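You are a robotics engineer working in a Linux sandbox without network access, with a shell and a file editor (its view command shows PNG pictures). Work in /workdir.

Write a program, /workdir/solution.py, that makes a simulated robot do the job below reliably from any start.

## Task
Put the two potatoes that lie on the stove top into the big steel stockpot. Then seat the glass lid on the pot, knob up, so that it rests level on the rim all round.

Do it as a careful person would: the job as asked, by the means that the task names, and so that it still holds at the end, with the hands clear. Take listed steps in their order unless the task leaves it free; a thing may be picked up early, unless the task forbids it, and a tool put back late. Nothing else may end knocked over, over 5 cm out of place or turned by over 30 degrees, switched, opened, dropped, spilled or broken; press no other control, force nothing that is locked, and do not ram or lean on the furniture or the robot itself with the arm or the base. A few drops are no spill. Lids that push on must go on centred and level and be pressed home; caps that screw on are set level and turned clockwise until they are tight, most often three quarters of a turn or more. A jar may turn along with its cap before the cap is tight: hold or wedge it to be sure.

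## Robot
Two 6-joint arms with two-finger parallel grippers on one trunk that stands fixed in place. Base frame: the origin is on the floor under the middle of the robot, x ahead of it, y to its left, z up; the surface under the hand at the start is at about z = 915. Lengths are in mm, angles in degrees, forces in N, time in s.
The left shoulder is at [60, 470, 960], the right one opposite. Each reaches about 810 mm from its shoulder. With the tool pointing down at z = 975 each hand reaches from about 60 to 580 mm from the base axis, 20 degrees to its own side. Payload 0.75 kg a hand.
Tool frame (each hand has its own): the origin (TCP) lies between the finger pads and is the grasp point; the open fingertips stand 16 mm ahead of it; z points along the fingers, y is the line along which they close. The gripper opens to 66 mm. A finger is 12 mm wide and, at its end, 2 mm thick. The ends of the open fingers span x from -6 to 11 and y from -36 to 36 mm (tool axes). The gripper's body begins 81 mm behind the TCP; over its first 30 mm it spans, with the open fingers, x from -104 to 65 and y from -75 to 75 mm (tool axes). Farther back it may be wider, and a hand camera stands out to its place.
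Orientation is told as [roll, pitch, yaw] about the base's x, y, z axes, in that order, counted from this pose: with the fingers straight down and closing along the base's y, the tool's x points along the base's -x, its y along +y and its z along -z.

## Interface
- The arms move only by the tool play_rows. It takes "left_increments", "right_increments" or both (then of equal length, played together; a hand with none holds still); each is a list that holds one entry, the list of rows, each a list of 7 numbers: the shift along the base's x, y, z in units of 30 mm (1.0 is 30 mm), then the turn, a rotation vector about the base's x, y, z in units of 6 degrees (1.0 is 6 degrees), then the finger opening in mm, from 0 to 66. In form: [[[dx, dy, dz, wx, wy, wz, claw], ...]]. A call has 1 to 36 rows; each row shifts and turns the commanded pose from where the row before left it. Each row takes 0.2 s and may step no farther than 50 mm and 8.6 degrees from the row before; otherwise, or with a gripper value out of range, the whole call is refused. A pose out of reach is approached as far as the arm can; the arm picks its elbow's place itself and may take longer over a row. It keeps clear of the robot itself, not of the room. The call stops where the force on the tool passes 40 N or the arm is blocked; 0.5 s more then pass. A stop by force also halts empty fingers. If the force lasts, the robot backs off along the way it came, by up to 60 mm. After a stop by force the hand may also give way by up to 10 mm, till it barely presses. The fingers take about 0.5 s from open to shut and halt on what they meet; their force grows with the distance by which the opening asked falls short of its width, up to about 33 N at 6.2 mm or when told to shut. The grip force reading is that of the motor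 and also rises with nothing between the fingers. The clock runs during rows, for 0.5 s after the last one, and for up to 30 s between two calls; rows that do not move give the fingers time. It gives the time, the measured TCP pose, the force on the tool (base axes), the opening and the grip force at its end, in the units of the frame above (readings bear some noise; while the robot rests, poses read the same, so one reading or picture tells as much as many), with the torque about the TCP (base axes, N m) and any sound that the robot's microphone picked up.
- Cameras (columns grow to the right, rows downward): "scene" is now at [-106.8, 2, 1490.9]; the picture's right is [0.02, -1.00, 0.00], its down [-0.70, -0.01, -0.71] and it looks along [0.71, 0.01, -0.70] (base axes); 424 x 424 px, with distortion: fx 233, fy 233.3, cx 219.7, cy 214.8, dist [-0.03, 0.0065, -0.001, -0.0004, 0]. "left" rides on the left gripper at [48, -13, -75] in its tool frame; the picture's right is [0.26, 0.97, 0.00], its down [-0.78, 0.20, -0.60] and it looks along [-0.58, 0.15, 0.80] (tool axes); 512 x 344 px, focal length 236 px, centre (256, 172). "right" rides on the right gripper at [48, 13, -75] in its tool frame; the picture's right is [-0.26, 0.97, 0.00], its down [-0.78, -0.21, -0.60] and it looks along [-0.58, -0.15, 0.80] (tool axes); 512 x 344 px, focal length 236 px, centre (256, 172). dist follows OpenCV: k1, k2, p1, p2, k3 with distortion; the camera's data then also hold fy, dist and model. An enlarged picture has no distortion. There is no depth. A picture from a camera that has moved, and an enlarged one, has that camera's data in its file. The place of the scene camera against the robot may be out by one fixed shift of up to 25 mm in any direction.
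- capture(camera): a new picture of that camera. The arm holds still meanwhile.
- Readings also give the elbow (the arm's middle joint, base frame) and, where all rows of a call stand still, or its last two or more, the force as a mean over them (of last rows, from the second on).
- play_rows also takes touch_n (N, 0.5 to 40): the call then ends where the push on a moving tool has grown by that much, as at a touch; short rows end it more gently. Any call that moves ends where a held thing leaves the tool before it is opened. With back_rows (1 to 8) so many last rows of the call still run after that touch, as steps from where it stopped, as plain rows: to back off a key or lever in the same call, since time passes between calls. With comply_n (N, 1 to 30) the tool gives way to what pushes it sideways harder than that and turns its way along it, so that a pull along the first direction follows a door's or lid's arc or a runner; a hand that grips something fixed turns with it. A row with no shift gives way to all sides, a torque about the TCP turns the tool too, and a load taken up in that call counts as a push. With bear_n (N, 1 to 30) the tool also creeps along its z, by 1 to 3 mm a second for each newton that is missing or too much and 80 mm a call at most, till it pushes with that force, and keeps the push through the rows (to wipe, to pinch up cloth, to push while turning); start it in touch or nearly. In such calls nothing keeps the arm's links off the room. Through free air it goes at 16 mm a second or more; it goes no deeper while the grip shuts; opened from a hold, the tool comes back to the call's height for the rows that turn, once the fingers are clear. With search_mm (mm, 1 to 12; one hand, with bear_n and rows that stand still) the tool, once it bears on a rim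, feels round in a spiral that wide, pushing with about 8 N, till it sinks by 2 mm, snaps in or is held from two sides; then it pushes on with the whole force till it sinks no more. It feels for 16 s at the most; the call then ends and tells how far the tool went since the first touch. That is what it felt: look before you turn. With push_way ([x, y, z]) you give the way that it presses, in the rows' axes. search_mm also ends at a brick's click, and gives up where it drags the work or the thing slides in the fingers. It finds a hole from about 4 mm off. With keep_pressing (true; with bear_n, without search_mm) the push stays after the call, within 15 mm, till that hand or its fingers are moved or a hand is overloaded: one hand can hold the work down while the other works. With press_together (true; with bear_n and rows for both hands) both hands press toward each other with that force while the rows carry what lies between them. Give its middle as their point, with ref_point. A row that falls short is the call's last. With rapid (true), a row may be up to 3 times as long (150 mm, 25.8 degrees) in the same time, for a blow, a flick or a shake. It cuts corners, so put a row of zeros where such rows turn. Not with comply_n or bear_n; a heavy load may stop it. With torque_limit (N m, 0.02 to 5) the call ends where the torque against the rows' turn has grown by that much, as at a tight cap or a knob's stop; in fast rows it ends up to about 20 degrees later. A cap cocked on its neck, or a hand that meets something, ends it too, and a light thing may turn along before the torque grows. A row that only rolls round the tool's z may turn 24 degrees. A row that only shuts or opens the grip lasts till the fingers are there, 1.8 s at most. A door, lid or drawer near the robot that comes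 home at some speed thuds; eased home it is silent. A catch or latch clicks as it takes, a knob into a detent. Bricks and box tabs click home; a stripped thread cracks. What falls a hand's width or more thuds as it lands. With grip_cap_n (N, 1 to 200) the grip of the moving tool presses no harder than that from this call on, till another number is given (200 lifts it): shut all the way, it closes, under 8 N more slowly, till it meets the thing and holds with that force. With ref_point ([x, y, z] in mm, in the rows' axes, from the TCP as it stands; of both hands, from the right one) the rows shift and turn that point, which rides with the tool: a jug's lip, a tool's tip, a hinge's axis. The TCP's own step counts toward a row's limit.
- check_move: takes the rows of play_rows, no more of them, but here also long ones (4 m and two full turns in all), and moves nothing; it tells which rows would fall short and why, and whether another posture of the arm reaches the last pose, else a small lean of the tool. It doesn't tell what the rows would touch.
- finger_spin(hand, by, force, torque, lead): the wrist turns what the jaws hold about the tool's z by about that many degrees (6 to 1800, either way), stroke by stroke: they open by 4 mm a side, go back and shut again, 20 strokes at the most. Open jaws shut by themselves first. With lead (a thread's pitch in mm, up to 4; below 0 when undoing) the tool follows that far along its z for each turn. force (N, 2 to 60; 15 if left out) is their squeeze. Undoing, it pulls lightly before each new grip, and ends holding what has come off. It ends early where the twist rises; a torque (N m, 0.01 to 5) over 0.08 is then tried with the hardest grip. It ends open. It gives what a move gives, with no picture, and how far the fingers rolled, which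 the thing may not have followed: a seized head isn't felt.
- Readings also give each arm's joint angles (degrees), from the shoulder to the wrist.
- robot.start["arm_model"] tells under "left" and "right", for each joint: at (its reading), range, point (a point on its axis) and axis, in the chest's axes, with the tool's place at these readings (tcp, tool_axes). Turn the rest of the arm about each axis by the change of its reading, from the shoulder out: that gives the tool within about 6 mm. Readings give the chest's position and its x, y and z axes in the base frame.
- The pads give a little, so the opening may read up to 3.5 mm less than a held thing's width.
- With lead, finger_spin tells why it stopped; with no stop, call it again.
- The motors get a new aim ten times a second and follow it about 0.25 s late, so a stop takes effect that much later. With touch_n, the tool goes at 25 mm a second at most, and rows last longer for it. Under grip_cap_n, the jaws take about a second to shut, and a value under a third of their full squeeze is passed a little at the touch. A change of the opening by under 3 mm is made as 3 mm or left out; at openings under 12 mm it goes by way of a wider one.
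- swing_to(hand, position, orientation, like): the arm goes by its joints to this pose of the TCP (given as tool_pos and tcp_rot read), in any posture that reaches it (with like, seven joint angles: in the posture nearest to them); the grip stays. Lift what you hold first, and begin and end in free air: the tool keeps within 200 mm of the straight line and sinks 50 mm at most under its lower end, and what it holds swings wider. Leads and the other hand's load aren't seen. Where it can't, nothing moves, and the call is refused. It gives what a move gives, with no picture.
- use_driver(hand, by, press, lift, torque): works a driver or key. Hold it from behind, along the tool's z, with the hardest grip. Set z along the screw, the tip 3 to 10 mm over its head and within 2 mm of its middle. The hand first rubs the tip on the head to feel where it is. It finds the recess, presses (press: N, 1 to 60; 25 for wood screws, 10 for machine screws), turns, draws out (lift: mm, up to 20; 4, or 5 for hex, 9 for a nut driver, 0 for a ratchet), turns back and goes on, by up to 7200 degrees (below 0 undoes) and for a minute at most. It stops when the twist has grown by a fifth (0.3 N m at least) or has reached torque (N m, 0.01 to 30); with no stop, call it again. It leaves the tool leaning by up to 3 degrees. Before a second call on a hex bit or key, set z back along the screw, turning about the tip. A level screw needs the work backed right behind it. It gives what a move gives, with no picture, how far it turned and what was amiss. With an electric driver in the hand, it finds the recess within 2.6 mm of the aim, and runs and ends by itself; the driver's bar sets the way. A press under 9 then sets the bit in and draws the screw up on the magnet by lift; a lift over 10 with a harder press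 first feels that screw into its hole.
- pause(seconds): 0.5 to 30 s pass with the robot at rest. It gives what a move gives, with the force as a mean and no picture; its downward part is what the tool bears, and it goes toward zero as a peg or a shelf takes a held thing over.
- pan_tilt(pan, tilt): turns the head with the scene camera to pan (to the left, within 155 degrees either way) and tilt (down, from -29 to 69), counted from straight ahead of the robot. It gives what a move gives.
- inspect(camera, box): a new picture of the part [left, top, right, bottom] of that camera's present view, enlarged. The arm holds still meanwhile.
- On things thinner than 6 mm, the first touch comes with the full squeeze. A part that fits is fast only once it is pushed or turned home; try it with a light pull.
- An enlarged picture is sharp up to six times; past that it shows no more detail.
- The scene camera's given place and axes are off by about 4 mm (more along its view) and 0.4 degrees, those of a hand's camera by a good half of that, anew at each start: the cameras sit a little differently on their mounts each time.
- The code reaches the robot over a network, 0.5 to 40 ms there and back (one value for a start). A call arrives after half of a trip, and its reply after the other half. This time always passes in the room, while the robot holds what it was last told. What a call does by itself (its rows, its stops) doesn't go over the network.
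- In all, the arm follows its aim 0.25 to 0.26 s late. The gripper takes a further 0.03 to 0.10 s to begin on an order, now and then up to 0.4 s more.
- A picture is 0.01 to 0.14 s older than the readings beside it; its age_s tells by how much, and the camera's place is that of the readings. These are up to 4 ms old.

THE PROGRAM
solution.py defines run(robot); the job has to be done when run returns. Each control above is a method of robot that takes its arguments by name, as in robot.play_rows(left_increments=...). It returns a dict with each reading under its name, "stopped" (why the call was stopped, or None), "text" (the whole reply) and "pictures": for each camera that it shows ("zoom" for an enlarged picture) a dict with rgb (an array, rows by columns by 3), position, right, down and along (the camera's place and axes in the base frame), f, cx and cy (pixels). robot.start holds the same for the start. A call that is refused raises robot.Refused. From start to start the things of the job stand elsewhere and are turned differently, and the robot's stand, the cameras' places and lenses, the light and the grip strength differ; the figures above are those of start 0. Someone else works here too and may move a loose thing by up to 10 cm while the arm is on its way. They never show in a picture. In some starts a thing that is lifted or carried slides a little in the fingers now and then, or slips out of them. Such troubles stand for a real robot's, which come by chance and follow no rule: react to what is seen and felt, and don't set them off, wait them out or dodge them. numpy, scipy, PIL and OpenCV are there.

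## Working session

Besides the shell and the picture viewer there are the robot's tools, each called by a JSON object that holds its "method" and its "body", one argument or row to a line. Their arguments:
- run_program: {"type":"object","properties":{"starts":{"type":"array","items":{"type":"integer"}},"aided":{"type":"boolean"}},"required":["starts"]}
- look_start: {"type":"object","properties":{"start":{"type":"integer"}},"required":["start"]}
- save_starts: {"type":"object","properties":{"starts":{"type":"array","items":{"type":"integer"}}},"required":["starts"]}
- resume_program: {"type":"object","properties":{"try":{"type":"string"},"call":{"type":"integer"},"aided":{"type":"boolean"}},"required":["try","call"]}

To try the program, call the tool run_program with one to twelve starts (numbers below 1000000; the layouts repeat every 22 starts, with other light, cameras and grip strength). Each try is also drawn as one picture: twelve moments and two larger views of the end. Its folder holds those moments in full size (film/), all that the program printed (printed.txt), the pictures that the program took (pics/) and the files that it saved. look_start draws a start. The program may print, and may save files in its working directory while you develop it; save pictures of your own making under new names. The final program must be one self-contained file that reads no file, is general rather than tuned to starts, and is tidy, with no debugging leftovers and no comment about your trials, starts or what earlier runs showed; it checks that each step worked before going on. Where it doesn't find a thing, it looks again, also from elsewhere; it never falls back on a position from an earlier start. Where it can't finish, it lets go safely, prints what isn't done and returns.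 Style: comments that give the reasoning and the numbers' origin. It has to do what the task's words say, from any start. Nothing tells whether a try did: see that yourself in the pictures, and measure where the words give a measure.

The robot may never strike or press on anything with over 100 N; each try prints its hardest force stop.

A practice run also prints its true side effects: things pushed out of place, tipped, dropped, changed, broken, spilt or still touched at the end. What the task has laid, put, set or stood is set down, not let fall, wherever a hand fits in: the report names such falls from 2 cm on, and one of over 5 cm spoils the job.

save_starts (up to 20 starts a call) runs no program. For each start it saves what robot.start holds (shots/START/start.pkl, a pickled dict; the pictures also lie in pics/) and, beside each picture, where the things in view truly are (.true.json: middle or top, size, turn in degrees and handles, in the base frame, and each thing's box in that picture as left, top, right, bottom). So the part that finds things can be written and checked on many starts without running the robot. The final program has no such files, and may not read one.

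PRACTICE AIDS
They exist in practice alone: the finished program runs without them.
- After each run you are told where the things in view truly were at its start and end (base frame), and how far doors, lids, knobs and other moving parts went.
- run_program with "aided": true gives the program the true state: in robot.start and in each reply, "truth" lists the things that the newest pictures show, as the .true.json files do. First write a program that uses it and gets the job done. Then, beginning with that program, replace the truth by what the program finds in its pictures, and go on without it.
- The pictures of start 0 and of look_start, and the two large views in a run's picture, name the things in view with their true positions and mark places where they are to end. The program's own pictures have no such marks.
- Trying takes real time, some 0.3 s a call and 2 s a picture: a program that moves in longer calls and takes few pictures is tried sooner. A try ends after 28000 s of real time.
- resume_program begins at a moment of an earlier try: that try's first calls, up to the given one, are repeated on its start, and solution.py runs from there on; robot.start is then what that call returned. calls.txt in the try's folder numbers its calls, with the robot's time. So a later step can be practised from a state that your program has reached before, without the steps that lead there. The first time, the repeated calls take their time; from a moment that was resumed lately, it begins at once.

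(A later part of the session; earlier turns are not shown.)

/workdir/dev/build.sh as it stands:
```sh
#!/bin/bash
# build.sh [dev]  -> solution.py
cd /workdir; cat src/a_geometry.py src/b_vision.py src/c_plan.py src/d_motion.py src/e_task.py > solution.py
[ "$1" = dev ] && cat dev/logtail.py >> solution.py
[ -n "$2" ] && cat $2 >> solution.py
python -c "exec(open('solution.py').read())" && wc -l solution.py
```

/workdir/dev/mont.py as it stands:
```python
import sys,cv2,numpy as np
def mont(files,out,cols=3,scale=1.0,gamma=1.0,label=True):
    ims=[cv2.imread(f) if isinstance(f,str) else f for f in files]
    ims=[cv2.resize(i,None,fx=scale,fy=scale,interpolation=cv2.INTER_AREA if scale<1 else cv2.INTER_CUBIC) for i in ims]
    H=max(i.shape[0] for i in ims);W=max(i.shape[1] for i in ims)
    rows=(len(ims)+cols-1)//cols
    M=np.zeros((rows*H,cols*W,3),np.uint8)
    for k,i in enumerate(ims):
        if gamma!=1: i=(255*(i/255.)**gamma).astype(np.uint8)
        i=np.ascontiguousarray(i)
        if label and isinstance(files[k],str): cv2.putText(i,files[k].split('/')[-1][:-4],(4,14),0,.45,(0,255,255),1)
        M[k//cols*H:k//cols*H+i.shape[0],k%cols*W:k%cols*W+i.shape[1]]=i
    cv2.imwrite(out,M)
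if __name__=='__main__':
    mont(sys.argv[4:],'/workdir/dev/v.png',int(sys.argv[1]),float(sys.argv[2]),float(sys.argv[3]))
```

```bash
cd /workdir && cat src/b_vision.py; cat dev/logtail.py
```

```text
# -------------------------------------------------------------------- vision
# Steel and glass mirror the black stove, so pot, lid and knob are told by their
# outlines: an outline is (points, tangents) round the thing's own origin. A fit's score
# is the mean edge support along it: 0.5 to 0.9 on the thing, under 0.3 on clutter.
def ramp(value, low, high):
    return np.clip((value - low) / (high - low), 0, 1)


def blurred(image, sigma):
    return cv2.GaussianBlur(image, (0, 0), sigma)


class View:
    """An undistorted picture with its camera. shift corrects the camera's place."""

    def __init__(self, picture, shift=0.0):
        self.rgb = picture["rgb"].astype(np.float32)
        self.eye = np.array(picture["position"]) + shift
        self.axes = np.column_stack([picture[name] for name in ("right", "down", "along")])
        self.f = picture["f"]
        self.middle = np.array([picture["cx"], picture["cy"]]) - 0.5
        self.edge_fields = {}

    def project(self, points):
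        d = (points - self.eye) @ self.axes
        return self.middle + self.f * d[..., :2] / np.maximum(d[..., 2:], 1)

    def shows(self, points):
        pixels = self.project(points)
        return ((pixels >= 0) & (pixels < self.rgb.shape[1::-1])).all(axis=-1)

    def grain(self, point):
        """Millimetres a pixel at that point."""
        return float((point - self.eye) @ self.axes[:, 2]) / self.f

    def on_level(self, pixels, z):
        rays = (pixels - self.middle) / self.f @ self.axes[:, :2].T + self.axes[:, 2]
        return self.eye + rays * (z - self.eye[2]) / np.minimum(rays[..., 2:], -1e-3)

    @staticmethod
    def sample(image, pixels):
        rows = pixels.astype(np.float32).reshape(-1, *pixels.shape[-2:])
        values = [cv2.remap(image, rows[first:first + 30000], None, cv2.INTER_LINEAR)
                  for first in range(0, len(rows), 30000)]
        return np.concatenate(values).reshape(pixels.shape[:-1] + image.shape[2:])

    def edges(self, blur):
        """The gradient's direction as a doubled angle, so that light-to-dark and
        dark-to-light agree, scaled so that faint and glaring edges count alike."""
        if not self.edge_fields:
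            smooth = blurred(np.sqrt(self.rgb + 8), 0.7)
            gx, gy = cv2.Sobel(smooth, -1, 1, 0), cv2.Sobel(smooth, -1, 0, 1)
            xx, yy, xy = (gx * gx).sum(axis=2), (gy * gy).sum(axis=2), (gx * gy).sum(axis=2)
            energy = xx + yy
            scale = 0.5 * (energy + blurred(energy, 2.0)) + 2 * np.percentile(energy, 30) + 0.15
            self.edge_fields[0] = np.dstack([xx - yy, 2 * xy]) / scale[..., None]
        if blur not in self.edge_fields:
            self.edge_fields[blur] = blurred(self.edge_fields[0], blur)
        return self.edge_fields[blur]

    def support(self, points, tangents, blur):
        """Per point, about 1 on an edge along its tangent, 0 on plain ground, below 0
        on an edge across it."""
        pixels = self.project(points)
        u, v = np.moveaxis(self.project(points + tangents) - pixels, -1, 0)
        field = self.sample(self.edges(blur), pixels)
        return (field[..., 0] * (v * v - u * u) - field[..., 1] * 2 * u * v) / (u * u + v * v + 1e-9)

    def tan(self):
        """1 where the picture has a potato's colour. With the greys balanced, its hue
        is 30 to 33 degrees (up to 55 in glare), that of the wooden counter 14 to 21."""
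        rgb = blurred(self.rgb, 0.7)
        high, low = rgb.max(axis=2), rgb.min(axis=2)
        grey = rgb[(high < 250) & (low > 40) & (low > 0.72 * high)]
        cast = grey.mean(axis=0) / grey.mean() if len(grey) > 500 else 1
        hue, colour, light = np.moveaxis(cv2.cvtColor(rgb / cast / 255, cv2.COLOR_RGB2HSV), -1, 0)
        tan = ramp(hue, 22, 27) * ramp(hue, 68, 58) * ramp(colour, 0.22, 0.38)
        # Mirror images in the stove and the pot have under half the potato's brightness.
        lit = light[(tan > 0.9) & (light > 0.2)]
        tan *= ramp(light / (np.percentile(lit, 80) if len(lit) > 20 else 1), 0.25, 0.5)
        return np.maximum(tan, ndimage.binary_fill_holes(tan > 0.5))    # highlights are white


def lattice(*axes):
    return np.stack(np.meshgrid(*axes, indexing="ij"), axis=-1).reshape(-1, len(axes))


def peaks(places, scores, apart, count):
    """Indices of the best-scoring places, no two closer than apart."""
    scores, found = scores.copy(), []
    while len(found) < count and np.isfinite(scores.max()):
        found.append(int(np.argmax(scores)))
        scores[np.linalg.norm(places - places[found[-1]], axis=-1) < apart] = -np.inf
    return found


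def climb(score, start, steps, halvings):
    """Pattern search: go to the best neighbour; halve the steps when none is better.
    steps holds one row for each way in which the parameters may change."""
    moves = lattice(*[(0, -1, 1)] * len(steps)) @ np.array(steps, float)
    for _ in range(halvings):
        for _ in range(8):
            scores = score(start + moves)
            best = int(np.argmax(scores))
            start = start + moves[best]
            if best == 0:
                break
        moves = moves / 2
    return start, float(scores[best])


def ring(radius, z, count=90):
    ways = heading(np.arange(count) * 360.0 / count)
    return radius * ways + z * UP, np.cross(UP, ways)


def joined(*outlines):
    return tuple(np.concatenate(parts) for parts in zip(*outlines))


def turned_solid(profile):
    return np.concatenate([ring(radius, z, 48)[0] for radius, z in profile])


def contour(solids, eye, spacing):
    """The joint outline, seen from eye, of convex solids given by points on them."""
    ahead = unit(-eye)
    across = unit(np.cross(ahead, UP + [1e-3, 0, 0]))
    basis = np.column_stack([across, np.cross(ahead, across)]) * np.linalg.norm(eye)

    def flat(points):
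        return ((points - eye) @ basis / ((points - eye) @ ahead)[:, None]).astype(np.float32)

    loops = [solid[cv2.convexHull(flat(solid), returnPoints=False)[:, 0]] for solid in solids]
    outlines = []
    for loop in loops:
        closed = np.vstack([loop, loop[:1]])
        run = np.r_[0, np.cumsum(np.linalg.norm(np.diff(flat(closed), axis=0), axis=1))]
        marks = np.arange(0, run[-1], spacing)[:, None] + [0, -0.5, 0.5]
        points, behind, before = np.stack([np.interp(marks.T, run, c, period=run[-1]) for c in closed.T], -1)
        free = np.ones(len(points), bool)
        for other in loops:
            if other is not loop:
                free &= [cv2.pointPolygonTest(flat(other), p.tolist(), False) < 0 for p in flat(points)]
        outlines.append((points[free], (before - behind)[free]))
    return joined(*outlines)


# Radii and heights at which the edges show in enlarged pictures.
KNOB = [turned_solid([(7.3, -10), (20.3, -4), (19.6, 4), (18.6, 6), (16.3, 7)]),
        turned_solid([(7.3, -26), (7.3, -10)])]
POT_RIM = joined(ring(104.6, -0.5, 60), ring(101.9, -0.5, 60))
POT_BODY = [turned_solid([(103.7, 0), (103.7, TOP - RIM)])]
LID_EDGE = ring(109.3, 4.8)


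def knob_outline(eye, spacing=2.0):
    return contour(KNOB, eye, spacing)


def band_outline(eye):
    """The lid's steel band, round the middle of its underside. With all three edges that
    show of it, it isn't confused with the pot's rim just below."""
    points, tangents = ring(109.3, 0.0)
    facing = points @ unit(eye * [1, 1, 0]) > 40
    return joined(LID_EDGE, ring(105.2, 4.8, 60), (points[facing], tangents[facing]))


def lid_outline(eye):
    points, tangents = knob_outline(eye - KNOB_UP * UP, 4.0)
    return joined(band_outline(eye), (points + KNOB_UP * UP, tangents))


def body_outline(eye, yaw):
    """What a lid leaves in sight of the pot, round the middle of its rim: the sides, the
    foot, and both edges of the handles' 8 mm tube."""
    r, half = 136.3, 34.5
    line = [(x, side * half, 1, 0) for x in np.linspace(108, r - 14, 4) for side in (-1, 1)]
    line += [(r, y, 0, 1) for y in np.arange(-21, 22, 6)]
    line = np.vstack([line, -np.array(line)])
    axes = turn(yaw * UP)[:, :2].T
    tube, ways = line[:, :2] @ axes + (HANDLE_Z - RIM) * UP, line[:, 2:] @ axes
    aside = 4 * unit(np.cross(ways, tube - eye))
    points, tangents = contour(POT_BODY, eye, 7.0)
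    low = points[:, 2] < -25
    return joined((tube + aside, ways), (tube - aside, ways), (points[low], tangents[low]))


def snapped(view, outline, centre):
    """The outline as it truly shows in this light: each point moved across it onto the
    clearest edge within 6 mm, and left out where there is none."""
    points, tangents = outline
    offsets = np.arange(-6, 6.1, 0.5)[:, None]
    tries = points + offsets[..., None] * unit(np.cross(tangents, centre + points - view.eye))
    support = view.support(centre + tries, tangents, 0.8) - 0.03 * np.abs(offsets)
    clear = support.max(axis=0) > 0.4
    return tries[support.argmax(axis=0), np.arange(len(points))][clear], tangents[clear]


def rating(view, outline, blur):
    """Mean support of the outline as a function of its poses [x, y, z, tilt about x, y]."""
    points, tangents = outline

    def score(poses):
        if poses.shape[1] == 3:
            return view.support(poses[:, None] + points, tangents, blur).mean(axis=1)
        tilts = np.swapaxes(turn(np.pad(poses[:, 3:], ((0, 0), (0, 1)))), 1, 2)
        return view.support(poses[:, None, :3] + points @ tilts, tangents @ tilts, blur).mean(axis=1)

    return score


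def fit_level(view, outline, guess, within):
    """The place near guess, and at its height, where the outline fits best, and how well."""
    step = 3 * view.grain(guess)
    offsets = np.arange(-(within // step), within // step + 1) * step
    places = guess + lattice(offsets, offsets, [0.0])
    starts = places[peaks(places, rating(view, outline, 2.0)(places), 3 * step, 3)]
    return max((climb(rating(view, outline, 0.8), start, step / 2 * np.eye(3)[:2], 4) for start in starts),
               key=lambda fit: fit[1])


def sight_steps(view, point, size):
    """Steps across and along the line of sight that each move the outline of a thing of
    that radius by about a pixel."""
    ray = unit(point - view.eye)
    across = unit(np.cross(ray, view.axes[:, 1]))
    return view.grain(point) * np.array([across, np.cross(ray, across), (point - view.eye) / size])


def sighted_places(view, outline, size, guess, within, deep):
    """Rough fits of an outline within so many mm across the line of sight and so deep
    along it. The distance comes from the thing's size."""
    steps = 3 * sight_steps(view, guess, size)
    counts = np.ceil(np.array([within, within, deep]) / np.linalg.norm(steps, axis=1))
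    places = guess + lattice(*[np.arange(-count, count + 1) for count in counts]) @ steps
    return places[peaks(places, rating(view, outline, 2.0)(places), 6, 4)]


def pot_outline(eye, yaw):
    return joined(POT_RIM, body_outline(eye, yaw))


def fit_pot(view, guess):
    """The pot, with its rim at whatever height its size tells, and how well the rim fits."""
    fits = [climb(rating(view, POT_RIM, 0.8), start, 1.5 * sight_steps(view, start, POT_R), 4)
            for start in sighted_places(view, ring(103.3, -0.5, 45), POT_R, guess, 40, 40)]
    centre, score = max(fits, key=lambda fit: fit[1])
    yaws = np.arange(0.0, 180, 1.5)
    handles = [rating(view, body_outline(view.eye - centre, yaw), 1.2)(centre[None]) for yaw in yaws]
    yaw = yaws[np.argmax(handles)]
    centre, _ = climb(rating(view, pot_outline(view.eye - centre, yaw), 0.8), centre,
                      sight_steps(view, centre, POT_R), 3)
    return Pot(centre, yaw), score


def fit_lid(view, guess, within):
    """The middle of the underside of a lid that lies level at the height of guess, or
    None. The knob must show too: the burner rings and the rim are as large as the lid."""
    lid, _ = fit_level(view, lid_outline(view.eye - guess), guess, within)
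    top = lid + KNOB_UP * UP
    _, knob = fit_level(view, knob_outline(view.eye - top), top, 3)
    _, edge = fit_level(view, LID_EDGE, lid, 3)
    return lid if edge > 0.5 and knob > 0.25 and edge + knob > 1.15 else None


def fit_knob(view, guess, within):
    """The middle of the knob's disc in a hand picture, and how well it fits. The tilt is
    left free, since the hand truly leans some degrees otherwise than it reads."""
    fits = []
    for start in sighted_places(view, knob_outline(view.eye - guess, 3.0), KNOB_R, guess, within, 0.7 * within):
        pose = np.r_[start, 0, 0]
        for blur in (1.5, 0.8):
            steps = np.zeros((5, 5))
            steps[:3, :3], steps[3:, 3:] = sight_steps(view, pose[:3], KNOB_R), 2 * np.eye(2)
            fit = rating(view, knob_outline(turn([-pose[3], -pose[4], 0]) @ (view.eye - pose[:3])), blur)
            pose, score = climb(lambda p: fit(p) - 0.0005 * (p[:, 3:] ** 2).sum(axis=1), pose, blur * steps, 2)
        fits.append((pose[:3], score))
    return max(fits, key=lambda fit: fit[1])


def stove_places(z, step):
    """Places all over the stove, wherever the robot's stand may be against it."""
    return lattice(np.arange(250.0, 800, step), np.arange(-520.0, 480, step), [z])


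def likely_places(view, outline, z, count):
    """Where on the stove, at that height, the outline fits best."""
    places = stove_places(z, 6.0)
    places = places[view.shows(places)]
    points, tangents = outline
    score = rating(view, (points[::2], tangents[::2]), 1.0)
    scores = np.concatenate([score(part) for part in np.array_split(places, 8)])
    fits = [climb(rating(view, outline, 0.8), start, 3 * np.eye(3)[:2], 2)
            for start in places[peaks(places, scores, 30, 2 * count)]]
    return [place for place, _ in sorted(fits, key=lambda fit: -fit[1])[:count]]


def potato_rating(view, tan):
    """As a function of poses [x, y, z, yaw]: 1 where an ellipsoid's outline has potato
    colour all inside and none outside, 0 on plain ground of any colour."""
    sizes = np.array([0.35, 0.7, 0.85, 0.95, 1.05, 1.15, 1.3])
    weights = np.array([0.1, 0.12, 0.14, 0.14, -0.2, -0.18, -0.12])
    circle = heading(np.arange(0.0, 360, 15))
    signed = (2 * tan - 1).astype(np.float32)

    def score(poses):
        axes = turn(poses[:, 3:] * UP)
        eye = np.einsum("mij,mi->mj", axes, view.eye - poses[:, :3]) / POTATO     # as if a unit ball
        across = unit(np.cross(eye, UP + [1e-3, 0, 0]))
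        frame = np.stack([across, unit(np.cross(eye, across))], axis=1)
        frame /= np.sqrt(np.maximum(1 - 1 / (eye * eye).sum(axis=1), 0.1))[:, None, None]
        rim = circle[:, :2] @ (frame * POTATO) @ np.swapaxes(axes, 1, 2)
        pixels = view.project(poses[:, None, None, :3] + sizes[:, None, None] * rim[:, None])
        return view.sample(signed, pixels).mean(axis=2) @ weights

    return score


def potatoes_in(view, places, least, close=False):
    """The potatoes seen at or next to these places that score at least so much, best
    first. From close by, their size tells their height too."""
    tan = view.tan()
    score = potato_rating(view, blurred(tan, 0.8))
    places = places[view.sample(blurred(tan, 1.5), view.project(places)[None])[0] > 0.6]
    if not len(places):
        return []
    yaws = np.arange(0.0, 180, 45)
    scores = np.array([score(np.c_[places, np.full(len(places), yaw)]) for yaw in yaws])
    fits = []
    for i in peaks(places, scores.max(axis=0), 35, 6):
        steps = [[4, 0, 0, 0], [0, 4, 0, 0], [0, 0, 0, 12]]
        if close:
            steps.append([*(4 * unit(places[i] - view.eye)), 0])
        fits.append(climb(lambda poses: score(poses) - 0.0002 * (poses[:, 2] - places[i, 2]) ** 2,
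                          np.r_[places[i], yaws[scores[:, i].argmax()]], steps, 4))
    found = []
    for pose, value in sorted(fits, key=lambda fit: -fit[1]):
        if value > least and all(flat_distance(pose, other.centre) > 42 for other in found):
            found.append(Potato(pose[:3], pose[3], value))
    return found


def disc(centre, radius, step):
    offsets = np.arange(-radius, radius + 1, step)
    places = lattice(offsets, offsets, [0.0])
    return centre + places[np.linalg.norm(places, axis=1) <= radius]


# ===== dev logging =====
import pickle as _pk, sys as _sys, functools as _ft
_T=[]; _DEP=[0]
def _fmt(x):
    if isinstance(x,float): return '%.2f'%x
    if isinstance(x,(list,tuple)): return '('+', '.join(_fmt(y) for y in x[:6])+')'
    if isinstance(x,Potato): return 'Potato(%s %.0f %.2f)'%(x.centre,x.yaw,x.score)
    if isinstance(x,Pot): return 'Pot(%s %.0f)'%(x.centre,x.yaw)
    if isinstance(x,Arm): return x.hand
    if isinstance(x,np.ndarray): return str(x) if x.size<8 else '..'
    if isinstance(x,(View,Job)): return ''
    return str(x)
def _note(s): _T.append('%4d %6.1f '%(len(_LOG.items),_LOG.last['time'])+' '*_DEP[0]+s)
def _wrap(owner,name,args=False,enter=False):
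    f=owner[name] if isinstance(owner,dict) else getattr(owner,name)
    @_ft.wraps(f)
    def g(*a,**k):
        if enter: _note('> '+name+' '+(_fmt(a) if args else '')); _DEP[0]+=1
        try: r=f(*a,**k)
        except Slipped: _note('SLIPPED in '+name); raise
        finally: _DEP[0]-=enter
        if name in('reach','lower'): _note('%s %s %s -> %s off %s op %s'%(name,a[0].hand[0],a[1],r,a[0].point-a[1][:3],a[0].opening))
        elif name=='grip': _note('grip %s %s'%(r,a[0].opening))
        elif not enter or r is not None: _note('%s %s= %s'%(name,_fmt(a) if args and not enter else '',_fmt(r)))
        return r
    if isinstance(owner,dict): owner[name]=g
    else: setattr(owner,name,g)
for _n in('fit_level','fit_pot','fit_lid','fit_knob','potatoes_in','plan_pick','plan_drop','plan_lid','free_spot'): _wrap(globals(),_n)
for _n in('reach','lower','grip','release'): _wrap(Arm,_n)
for _n in('find_pot','follow_pot','find_potatoes','find_lid','take_potato','lay_in_pot','put_back','take_lid','set_lid','relay_lid','look_into_pot','count_potatoes','obstacle','let_go'):
    if hasattr(Job,_n): _wrap(Job,_n,True,True)
_wrap(Job,'align',True)
class _Log:
    def __init__(s,r): s._r=r; s.start=r.start; s.Refused=r.Refused; s.items=[]; s.last=r.start; s.seen={}; s._pics(r.start,'start',{})
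    def _pics(s,r,tag,kw):
        for k,p in (r.get('pictures') or {}).items():
            q={a:b for a,b in p.items() if a!='rgb'}; q['png']=cv2.imencode('.png',p['rgb'][:,:,::-1])[1].tobytes()
            s.items.append(dict(kind='pic',tag=tag,cam=kw.get('camera',k),zoom=k=='zoom',pic=q,truth=r.get('truth'),read={a:b for a,b in s.last.items() if a not in('pictures','text','truth','arm_model')}))
            if r.get('truth') and tag!='start':
                st=' '.join('%s%s%s'%({'potato':'P','stockpot':'POT','stockpot lid':'LID'}[t['name']],[int(c) for c in t['centre']],'t%d'%t['tilt'] if t['name']!='potato' and t['tilt'] else '') for t in sorted(r['truth'],key=lambda t:(t['name'],t.get('size',[]))) if t['name'] in('potato','stockpot','stockpot lid'))
                if any(w not in s.seen.get('t','') for w in st.split('] ')): _note('    TRUTH '+st); s.seen['t']=st
    def __getattr__(s,name):
        f=getattr(s._r,name)
        def g(**kw):
            fr=_sys._getframe(1)
            while fr.f_code.co_name in('zoom','look','g','play','move','reach','<genexpr>','<listcomp>') and fr.f_back: fr=fr.f_back
            tag=fr.f_code.co_name
            r=f(**kw)
            if 'left_tool_pos' in r:
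                s.last=r; s.items.append(dict(kind=name,tag=tag,kw=kw,read={a:b for a,b in r.items() if a not in('pictures','text','truth')}))
                if r['stopped']: _note('[stopped] '+r['stopped'][:70 if 'passed its limit' not in r['stopped'] else 30])
                if 'sound' in r['text']: _note('[SOUND] %s'%[l for l in r['text'].split('\n') if 'sound' in l])
            s._pics(r,tag,kw); return r
        return g
_run=run
def run(robot):
    global _LOG
    np.set_printoptions(precision=1,suppress=True,linewidth=200)
    _LOG=_Log(robot)
    try: _run(_LOG)
    finally: _pk.dump(_LOG.items,open('log.pkl','wb')); open('trace.txt','w').write('\n'.join(_T)+'\n')
```

View /workdir/runs/025_start5022/film.png

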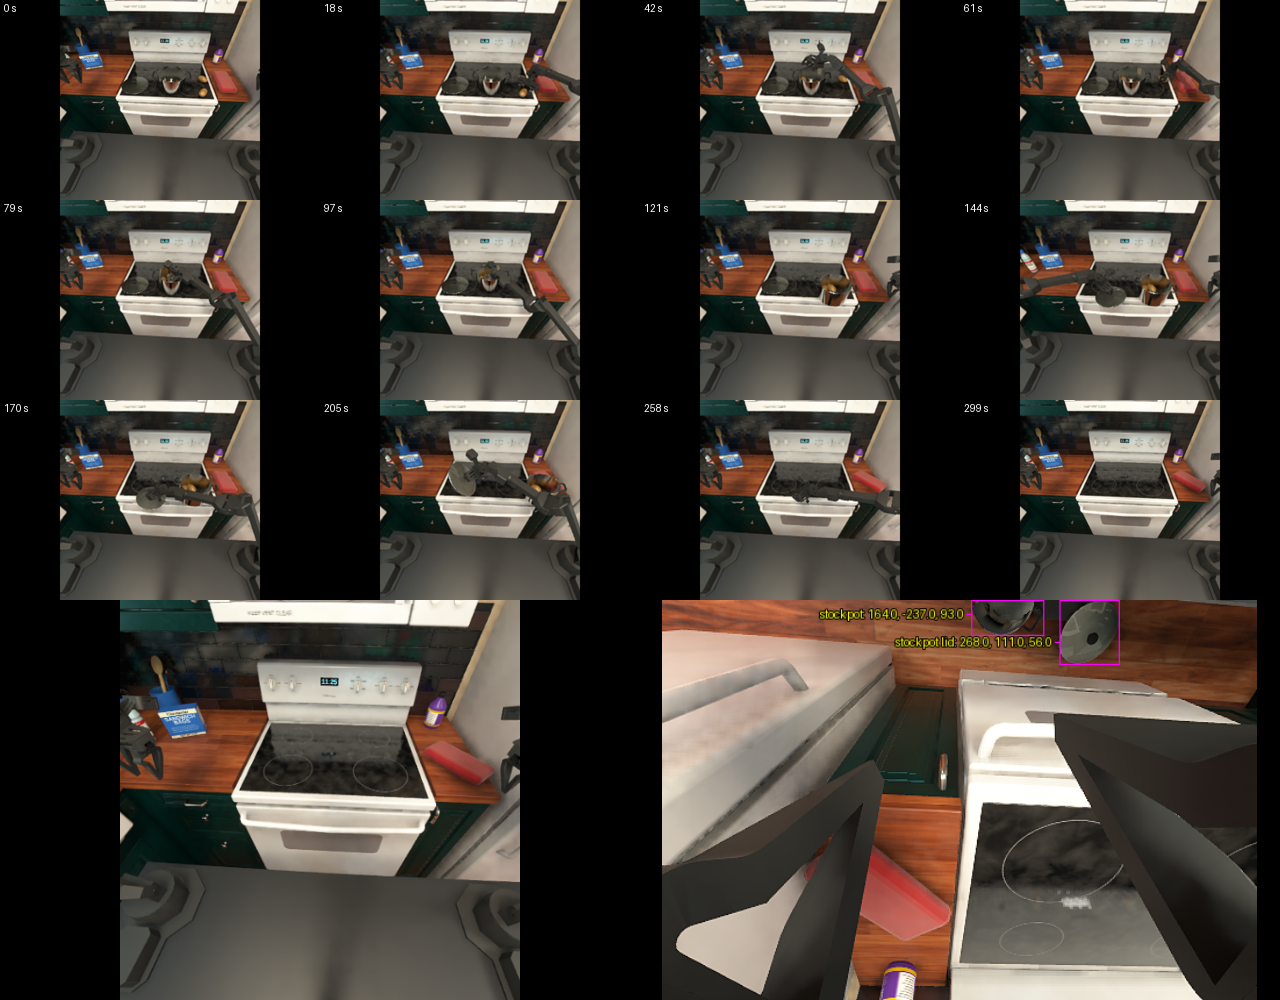

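```bash
cd /workdir && cut -c1-200 runs/025_start5022/calls.txt | awk 'NR<=5 || (NR>50 && NR<150)'
```

```text
1 1.1 s swing_to
2 2.0 s swing_to
3 2.1 s inspect
4 2.1 s inspect
5 2.2 s inspect
51 55.2 s play_rows
52 55.9 s play_rows
53 56.7 s play_rows
54 57.4 s play_rows
55 57.4 s capture
56 58.8 s play_rows
57 59.5 s play_rows
58 59.5 s capture
59 61.2 s play_rows
60 62.0 s play_rows
61 62.7 s play_rows
62 62.7 s capture
63 64.2 s play_rows
64 67.4 s play_rows
65 72.0 s play_rows
66 73.0 s play_rows
67 74.2 s play_rows
68 75.0 s play_rows
69 75.0 s inspect
70 77.0 s play_rows
71 77.8 s play_rows
72 79.3 s play_rows
73 80.2 s play_rows
74 81.3 s play_rows
75 82.0 s play_rows
76 83.1 s play_rows
77 84.0 s play_rows
78 84.8 s play_rows
79 85.5 s play_rows
80 86.2 s play_rows
81 86.9 s play_rows
82 87.6 s play_rows
83 88.3 s play_rows
84 89.1 s play_rows
85 89.8 s play_rows
86 90.5 s play_rows
87 91.2 s play_rows
88 91.9 s play_rows
89 92.6 s play_rows
90 93.3 s play_rows
91 93.4 s capture
92 94.1 s play_rows
93 97.2 s play_rows
94 98.0 s play_rows
95 101.1 s play_rows
96 101.8 s play_rows
97 102.5 s play_rows
98 103.8 s play_rows
99 104.7 s play_rows
100 107.0 s play_rows
101 107.0 s capture
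102 108.0 s play_rows
103 108.7 s play_rows
104 109.4 s play_rows
105 110.3 s play_rows
106 111.1 s play_rows
107 111.8 s play_rows
108 112.5 s play_rows
109 113.2 s play_rows
110 114.7 s play_rows
111 115.8 s play_rows
112 120.3 s play_rows
113 120.3 s inspect
114 120.5 s inspect
115 120.6 s inspect
116 120.7 s inspect
117 120.7 s inspect
118 123.8 s play_rows
119 125.5 s play_rows
120 126.2 s play_rows
121 126.2 s inspect
122 126.2 s capture
123 127.7 s play_rows
124 127.7 s capture
125 129.0 s play_rows
126 129.8 s play_rows
127 130.5 s play_rows
128 131.2 s play_rows
129 131.2 s capture
130 132.0 s play_rows
131 132.0 s capture
132 133.4 s play_rows
133 134.3 s play_rows
134 135.2 s play_rows
135 135.9 s play_rows
136 138.9 s play_rows
137 141.2 s play_rows
138 143.8 s play_rows
139 144.5 s play_rows
140 145.6 s play_rows
141 146.3 s play_rows
142 147.0 s play_rows
143 148.1 s play_rows
144 149.8 s play_rows
145 151.6 s play_rows
146 155.1 s play_rows
147 155.1 s inspect
148 155.3 s inspect
149 155.4 s inspect
```

```bash
cd /workdir && cut -c1-160 runs/025_start5017/calls.txt | head -40; ls runs/025_start5017/pics | head -40
```

```text
1 1.1 s swing_to
2 2.1 s swing_to
3 2.1 s inspect
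4 2.1 s inspect
5 2.2 s inspect
6 5.9 s play_rows
7 5.9 s inspect
8 5.9 s capture
9 6.7 s play_rows
10 10.2 s play_rows
11 10.2 s inspect
12 10.3 s inspect
13 10.3 s inspect
14 14.0 s play_rows
15 14.0 s inspect
16 14.1 s capture
17 14.8 s play_rows
18 18.3 s play_rows
19 18.3 s inspect
20 18.4 s inspect
21 18.5 s inspect
22 22.2 s play_rows
23 22.2 s inspect
24 22.2 s capture
25 23.0 s play_rows
26 26.6 s play_rows
27 26.6 s inspect
28 26.6 s inspect
29 26.7 s inspect
30 30.6 s play_rows
31 30.6 s inspect
32 30.6 s capture
33 31.4 s play_rows
34 35.1 s play_rows
35 35.1 s inspect
36 35.2 s inspect
37 35.2 s inspect
38 39.1 s play_rows
39 39.1 s inspect
40 39.2 s capture
000_left.json
000_left.png
000_right.json
000_right.png
000_scene.json
000_scene.png
003_zoom.json
003_zoom.png
004_zoom.json
004_zoom.png
005_zoom.json
005_zoom.png
008_zoom.json
008_zoom.png
009_right.json
009_right.png
012_zoom.json
012_zoom.png
013_zoom.json
013_zoom.png
014_zoom.json
014_zoom.png
017_zoom.json
017_zoom.png
018_right.json
018_right.png
021_zoom.json
021_zoom.png
022_zoom.json
022_zoom.png
023_zoom.json
023_zoom.png
026_zoom.json
026_zoom.png
027_right.json
027_right.png
030_zoom.json
030_zoom.png
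031_zoom.json
031_zoom.png
```

```bash
cd /workdir
dev/build.sh dev && python dev/mont.py 3 1 1 runs/025_start5017/pics/005_zoom.png runs/025_start5017/pics/008_zoom.png runs/025_start5017/pics/009_right.png
```

```text
1425 solution.py
```

View /workdir/dev/v.png

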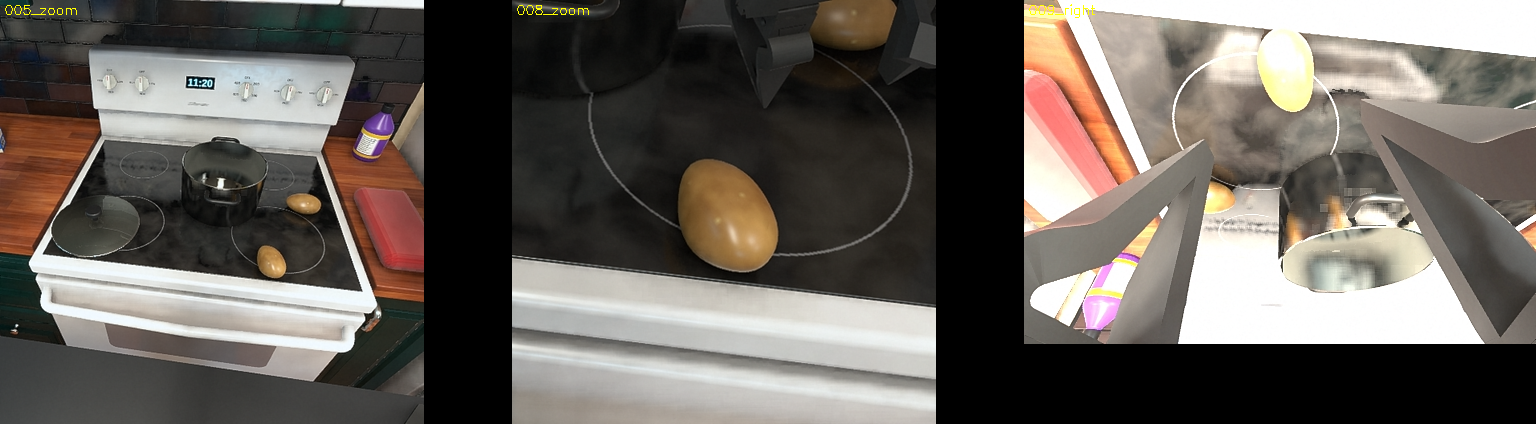

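{"method": "run_program", "body": {
  "starts": [5022,5017],
  "aided": true
}}

```text
start 5022: the program ran to its end; ended at 210 s after 204 calls; force stops 10, the hardest at 40 N; side effects: none; picture: runs/026_start5022/film.png
truly, at the start (base frame, mm): potato middle [660.0, -302.0, 936.0], turned 47.0 degrees; stockpot middle [569.0, -30.0, 978.0], turned 90.0 degrees; potato middle [485.0, -268.0, 939.0], turned 150.0 degrees; stockpot lid middle [570.0, 266.0, 940.0], turned 104.0 degrees; oven mitt middle [630.0, -465.0, 943.0]
truly, at the end (base frame, mm): stockpot middle [570.0, -30.0, 978.0], turned 90.0 degrees; stockpot lid middle [568.0, -30.0, 1065.0], turned 76.0 degrees; oven mitt middle [630.0, -465.0, 943.0]
truly, parts that move: cooktop light button slides from 0 (shut) to 3 (open) mm: -0 at the start, -0 to -0 on the way, -0 at the end; vent fan button slides from 0 (shut) to 3 (open) mm: -0 at the start, -0 to -0 on the way, -0 at the end; oven knob turns from 0 (shut) to 300 (open) degrees: 0 at the start, 0 to 0 on the way, 0 at the end; back left burner knob turns from 0 (shut) to 270 (open) degrees: 0 at the start, 0 to 0 on the way, 0 at the end; back right burner knob turns from 0 (shut) to 270 (open) degrees: 0 at the start, 0 to 0 on the way, 0 at the end; microwave turntable turns from 0 (shut) to 360 (open) degrees: 0 at the start, 0 to 0 on the way, 0 at the end; oven door turns from 0 (shut) to 88 (open) degrees: -0 at the start, -0 to -0 on the way, -0 at the end; front right burner knob turns from 0 (shut) to 270 (open) degrees: 0 at the start, 0 to 0 on the way, 0 at the end

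start 5017: the program ran to its end; ended at 121 s after 116 calls; force stops 0; side effects: none; picture: runs/026_start5017/film.png
truly, at the start (base frame, mm): potato middle [590.0, -261.0, 936.0], turned -98.0 degrees; stockpot middle [593.0, -43.0, 978.0], turned -1.0 degrees; potato middle [377.0, -157.0, 939.0], turned -151.0 degrees; stockpot lid middle [458.0, 262.0, 940.0], turned 153.0 degrees; oven mitt middle [530.0, -465.0, 943.0]; vent fan button middle [587.0, -315.0, 1432.0], slid to -0.0 (shut 0.0, open 3.0); utensil unit top drawer middle [550.0, 579.0, 805.0], slid to 0.0 (shut 0.0, open 400.0)
truly, at the end (base frame, mm): potato middle [590.0, -261.0, 936.0], turned -98.0 degrees; stockpot middle [593.0, -43.0, 978.0], turned -1.0 degrees; potato middle [377.0, -157.0, 939.0], turned -151.0 degrees; stockpot lid middle [458.0, 262.0, 940.0], turned 153.0 degrees; oven mitt middle [530.0, -465.0, 943.0]; vent fan button middle [587.0, -315.0, 1432.0], slid to -0.0 (shut 0.0, open 3.0)
truly, parts that move: vent fan button slides from 0 (shut) to 3 (open) mm: -0 at the start, -0 to -0 on the way, -0 at the end; utensil unit top drawer slides from 0 (shut) to 400 (open) mm: 0 at the start, 0 to 0 on the way, 0 at the end; cooktop light button slides from 0 (shut) to 3 (open) mm: -0 at the start, -0 to -0 on the way, -0 at the end
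Not done: put the potatoes into the pot and seat the lid (a potato won't be carried).
```

```bash
cd /workdir && head -30 runs/026_start5017/trace.txt | cut -c1-220; python - <<'E'
import cv2, numpy as np
im=cv2.imread('runs/025_start5017/pics/009_right.png')[:,:,::-1]
for y in range(26,116,6): print(y,[tuple(int(c) for c in im[y,x]) for x in (236,242,250,262,274,282,288)])
big=cv2.resize(im[10:130,200:320],None,fx=6,fy=6,interpolation=cv2.INTER_NEAREST)
cv2.imwrite('dev/v.png',big[:,:,::-1])
E
```

```text
   5    2.1 > find_pot ()
   6    2.1      TRUTH P[377, -157, 939] P[590, -261, 936] POT[593, -43, 978] LID[458, 262, 940]
   7    2.1  fit_pot = (Pot([ 578.3  -38.  1042.6] 178), 0.79)
   7    2.1  fit_level = ([ 578.4  -38.  1040. ], 0.75)
   7    2.1 > find_potatoes ()
   8    2.1  potatoes_in = (Potato([ 363. -152.  939.] 20 0.82), Potato([ 571.  -255.5  939. ] 258 0.80))
   8    2.1 plan_pick = ([ 334.6 -162.1 1110.     8.8   -4.8  -28.8], [ 362.3 -152.2  942.9    8.9   -4.5  -26.9])
   8    2.1 > take_potato (, right, Potato([ 363. -152.  939.] 20 0.82))
   8    2.1  plan_pick = ([ 334.6 -162.1 1110.     8.8   -4.8  -28.8], [ 362.3 -152.2  942.9    8.9   -4.5  -26.9])
   9    6.0  reach r [ 334.6 -162.1 1110.     8.8   -4.8  -28.8] -> True off [-0.8 -0.  -0.9] op 66.1
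  10    6.0  potatoes_in = (Potato([ 362.  -151.5  939. ] 15 0.94))
  11    6.0  potatoes_in = ()
  11    6.0 > count_potatoes (, 0)
  12    6.8 reach r [ 333.8 -162.1 1130.     8.6   -4.9  -28.9] -> True off [ 0.3  1.  -0.3] op 66.1
  13   10.3 reach r [ 250. -400. 1170.    0.    0.    0.] -> True off [ 2.6  1.6 -3.4] op 66.1
  13   10.3 > find_pot ()
  15   10.3  fit_pot = (Pot([ 578.5  -38.2 1040.1] 178), 0.80)
  15   10.3  fit_level = ([ 578.4  -38.2 1040. ], 0.75)
  15   10.3 > find_potatoes ()
  16   10.3  potatoes_in = (Potato([ 363. -152.  939.] 200 0.82), Potato([ 571.  -255.5  939. ] 258 0.80))
  16   10.3 plan_pick = ([ 334.6 -162.1 1110.     8.8   -4.8  -28.8], [ 362.3 -152.2  942.9    8.9   -4.5  -26.9])
  16   10.3 > take_potato (, right, Potato([ 363. -152.  939.] 200 0.82))
  16   10.3  plan_pick = ([ 334.6 -162.1 1110.     8.8   -4.8  -28.8], [ 362.3 -152.2  942.9    8.9   -4.5  -26.9])
  17   14.3  reach r [ 334.6 -162.1 1110.     8.8   -4.8  -28.8] -> True off [-0.6 -1.2  1.4] op 66.1
  18   14.3  potatoes_in = (Potato([ 362.  -151.5  939. ] 15 0.93))
  19   14.3  potatoes_in = ()
  19   14.3 > count_potatoes (, 0)
  20   15.2 reach r [ 334.  -163.3 1130.     8.8   -4.8  -28.6] -> True off [-1.  -0.6  0.4] op 66.1
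  21   18.7 reach r [ 250. -400. 1170.    0.    0.    0.] -> True off [-1.2 -0.8  0.3] op 66.1
  21   18.7 > find_pot ()
26 [(255, 255, 253), (254, 254, 254), (255, 255, 255), (255, 255, 255), (254, 254, 254), (255, 255, 254), (254, 253, 253)]
32 [(162, 152, 138), (112, 94, 77), (255, 254, 239), (255, 255, 225), (212, 206, 195), (255, 255, 255), (255, 255, 253)]
38 [(207, 191, 177), (255, 255, 252), (255, 255, 253), (255, 255, 254), (255, 255, 219), (118, 101, 84), (155, 144, 130)]
44 [(255, 255, 242), (255, 255, 253), (253, 254, 253), (254, 254, 254), (254, 255, 205), (255, 255, 244), (185, 174, 160)]
50 [(255, 255, 216), (254, 254, 254), (255, 255, 255), (255, 255, 255), (255, 255, 222), (255, 255, 217), (160, 148, 135)]
56 [(255, 255, 203), (255, 255, 251), (255, 255, 255), (255, 255, 255), (253, 254, 249), (255, 255, 206), (255, 255, 235)]
62 [(255, 255, 192), (254, 255, 225), (254, 255, 255), (255, 255, 255), (255, 255, 255), (255, 255, 204), (255, 255, 214)]
68 [(255, 254, 171), (255, 255, 200), (255, 255, 246), (255, 255, 252), (255, 255, 241), (253, 253, 190), (255, 255, 194)]
74 [(255, 255, 184), (255, 255, 165), (255, 255, 205), (255, 255, 228), (255, 255, 229), (255, 255, 191), (255, 253, 197)]
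80 [(185, 172, 155), (255, 255, 152), (255, 255, 185), (254, 253, 221), (255, 254, 207), (255, 255, 190), (255, 255, 208)]
86 [(132, 122, 114), (255, 253, 157), (254, 254, 176), (255, 255, 204), (255, 255, 188), (255, 255, 183), (255, 255, 211)]
92 [(116, 105, 97), (125, 104, 70), (254, 255, 170), (255, 255, 200), (254, 254, 187), (255, 255, 188), (148, 137, 105)]
98 [(111, 99, 90), (106, 93, 85), (255, 255, 158), (255, 255, 185), (255, 255, 181), (253, 255, 171), (121, 109, 97)]
104 [(115, 102, 94), (117, 106, 97), (105, 91, 72), (255, 255, 167), (255, 255, 163), (255, 255, 204), (125, 114, 103)]
110 [(129, 117, 107), (146, 134, 122), (140, 127, 116), (255, 255, 225), (255, 255, 212), (127, 118, 107), (145, 138, 126)]
```

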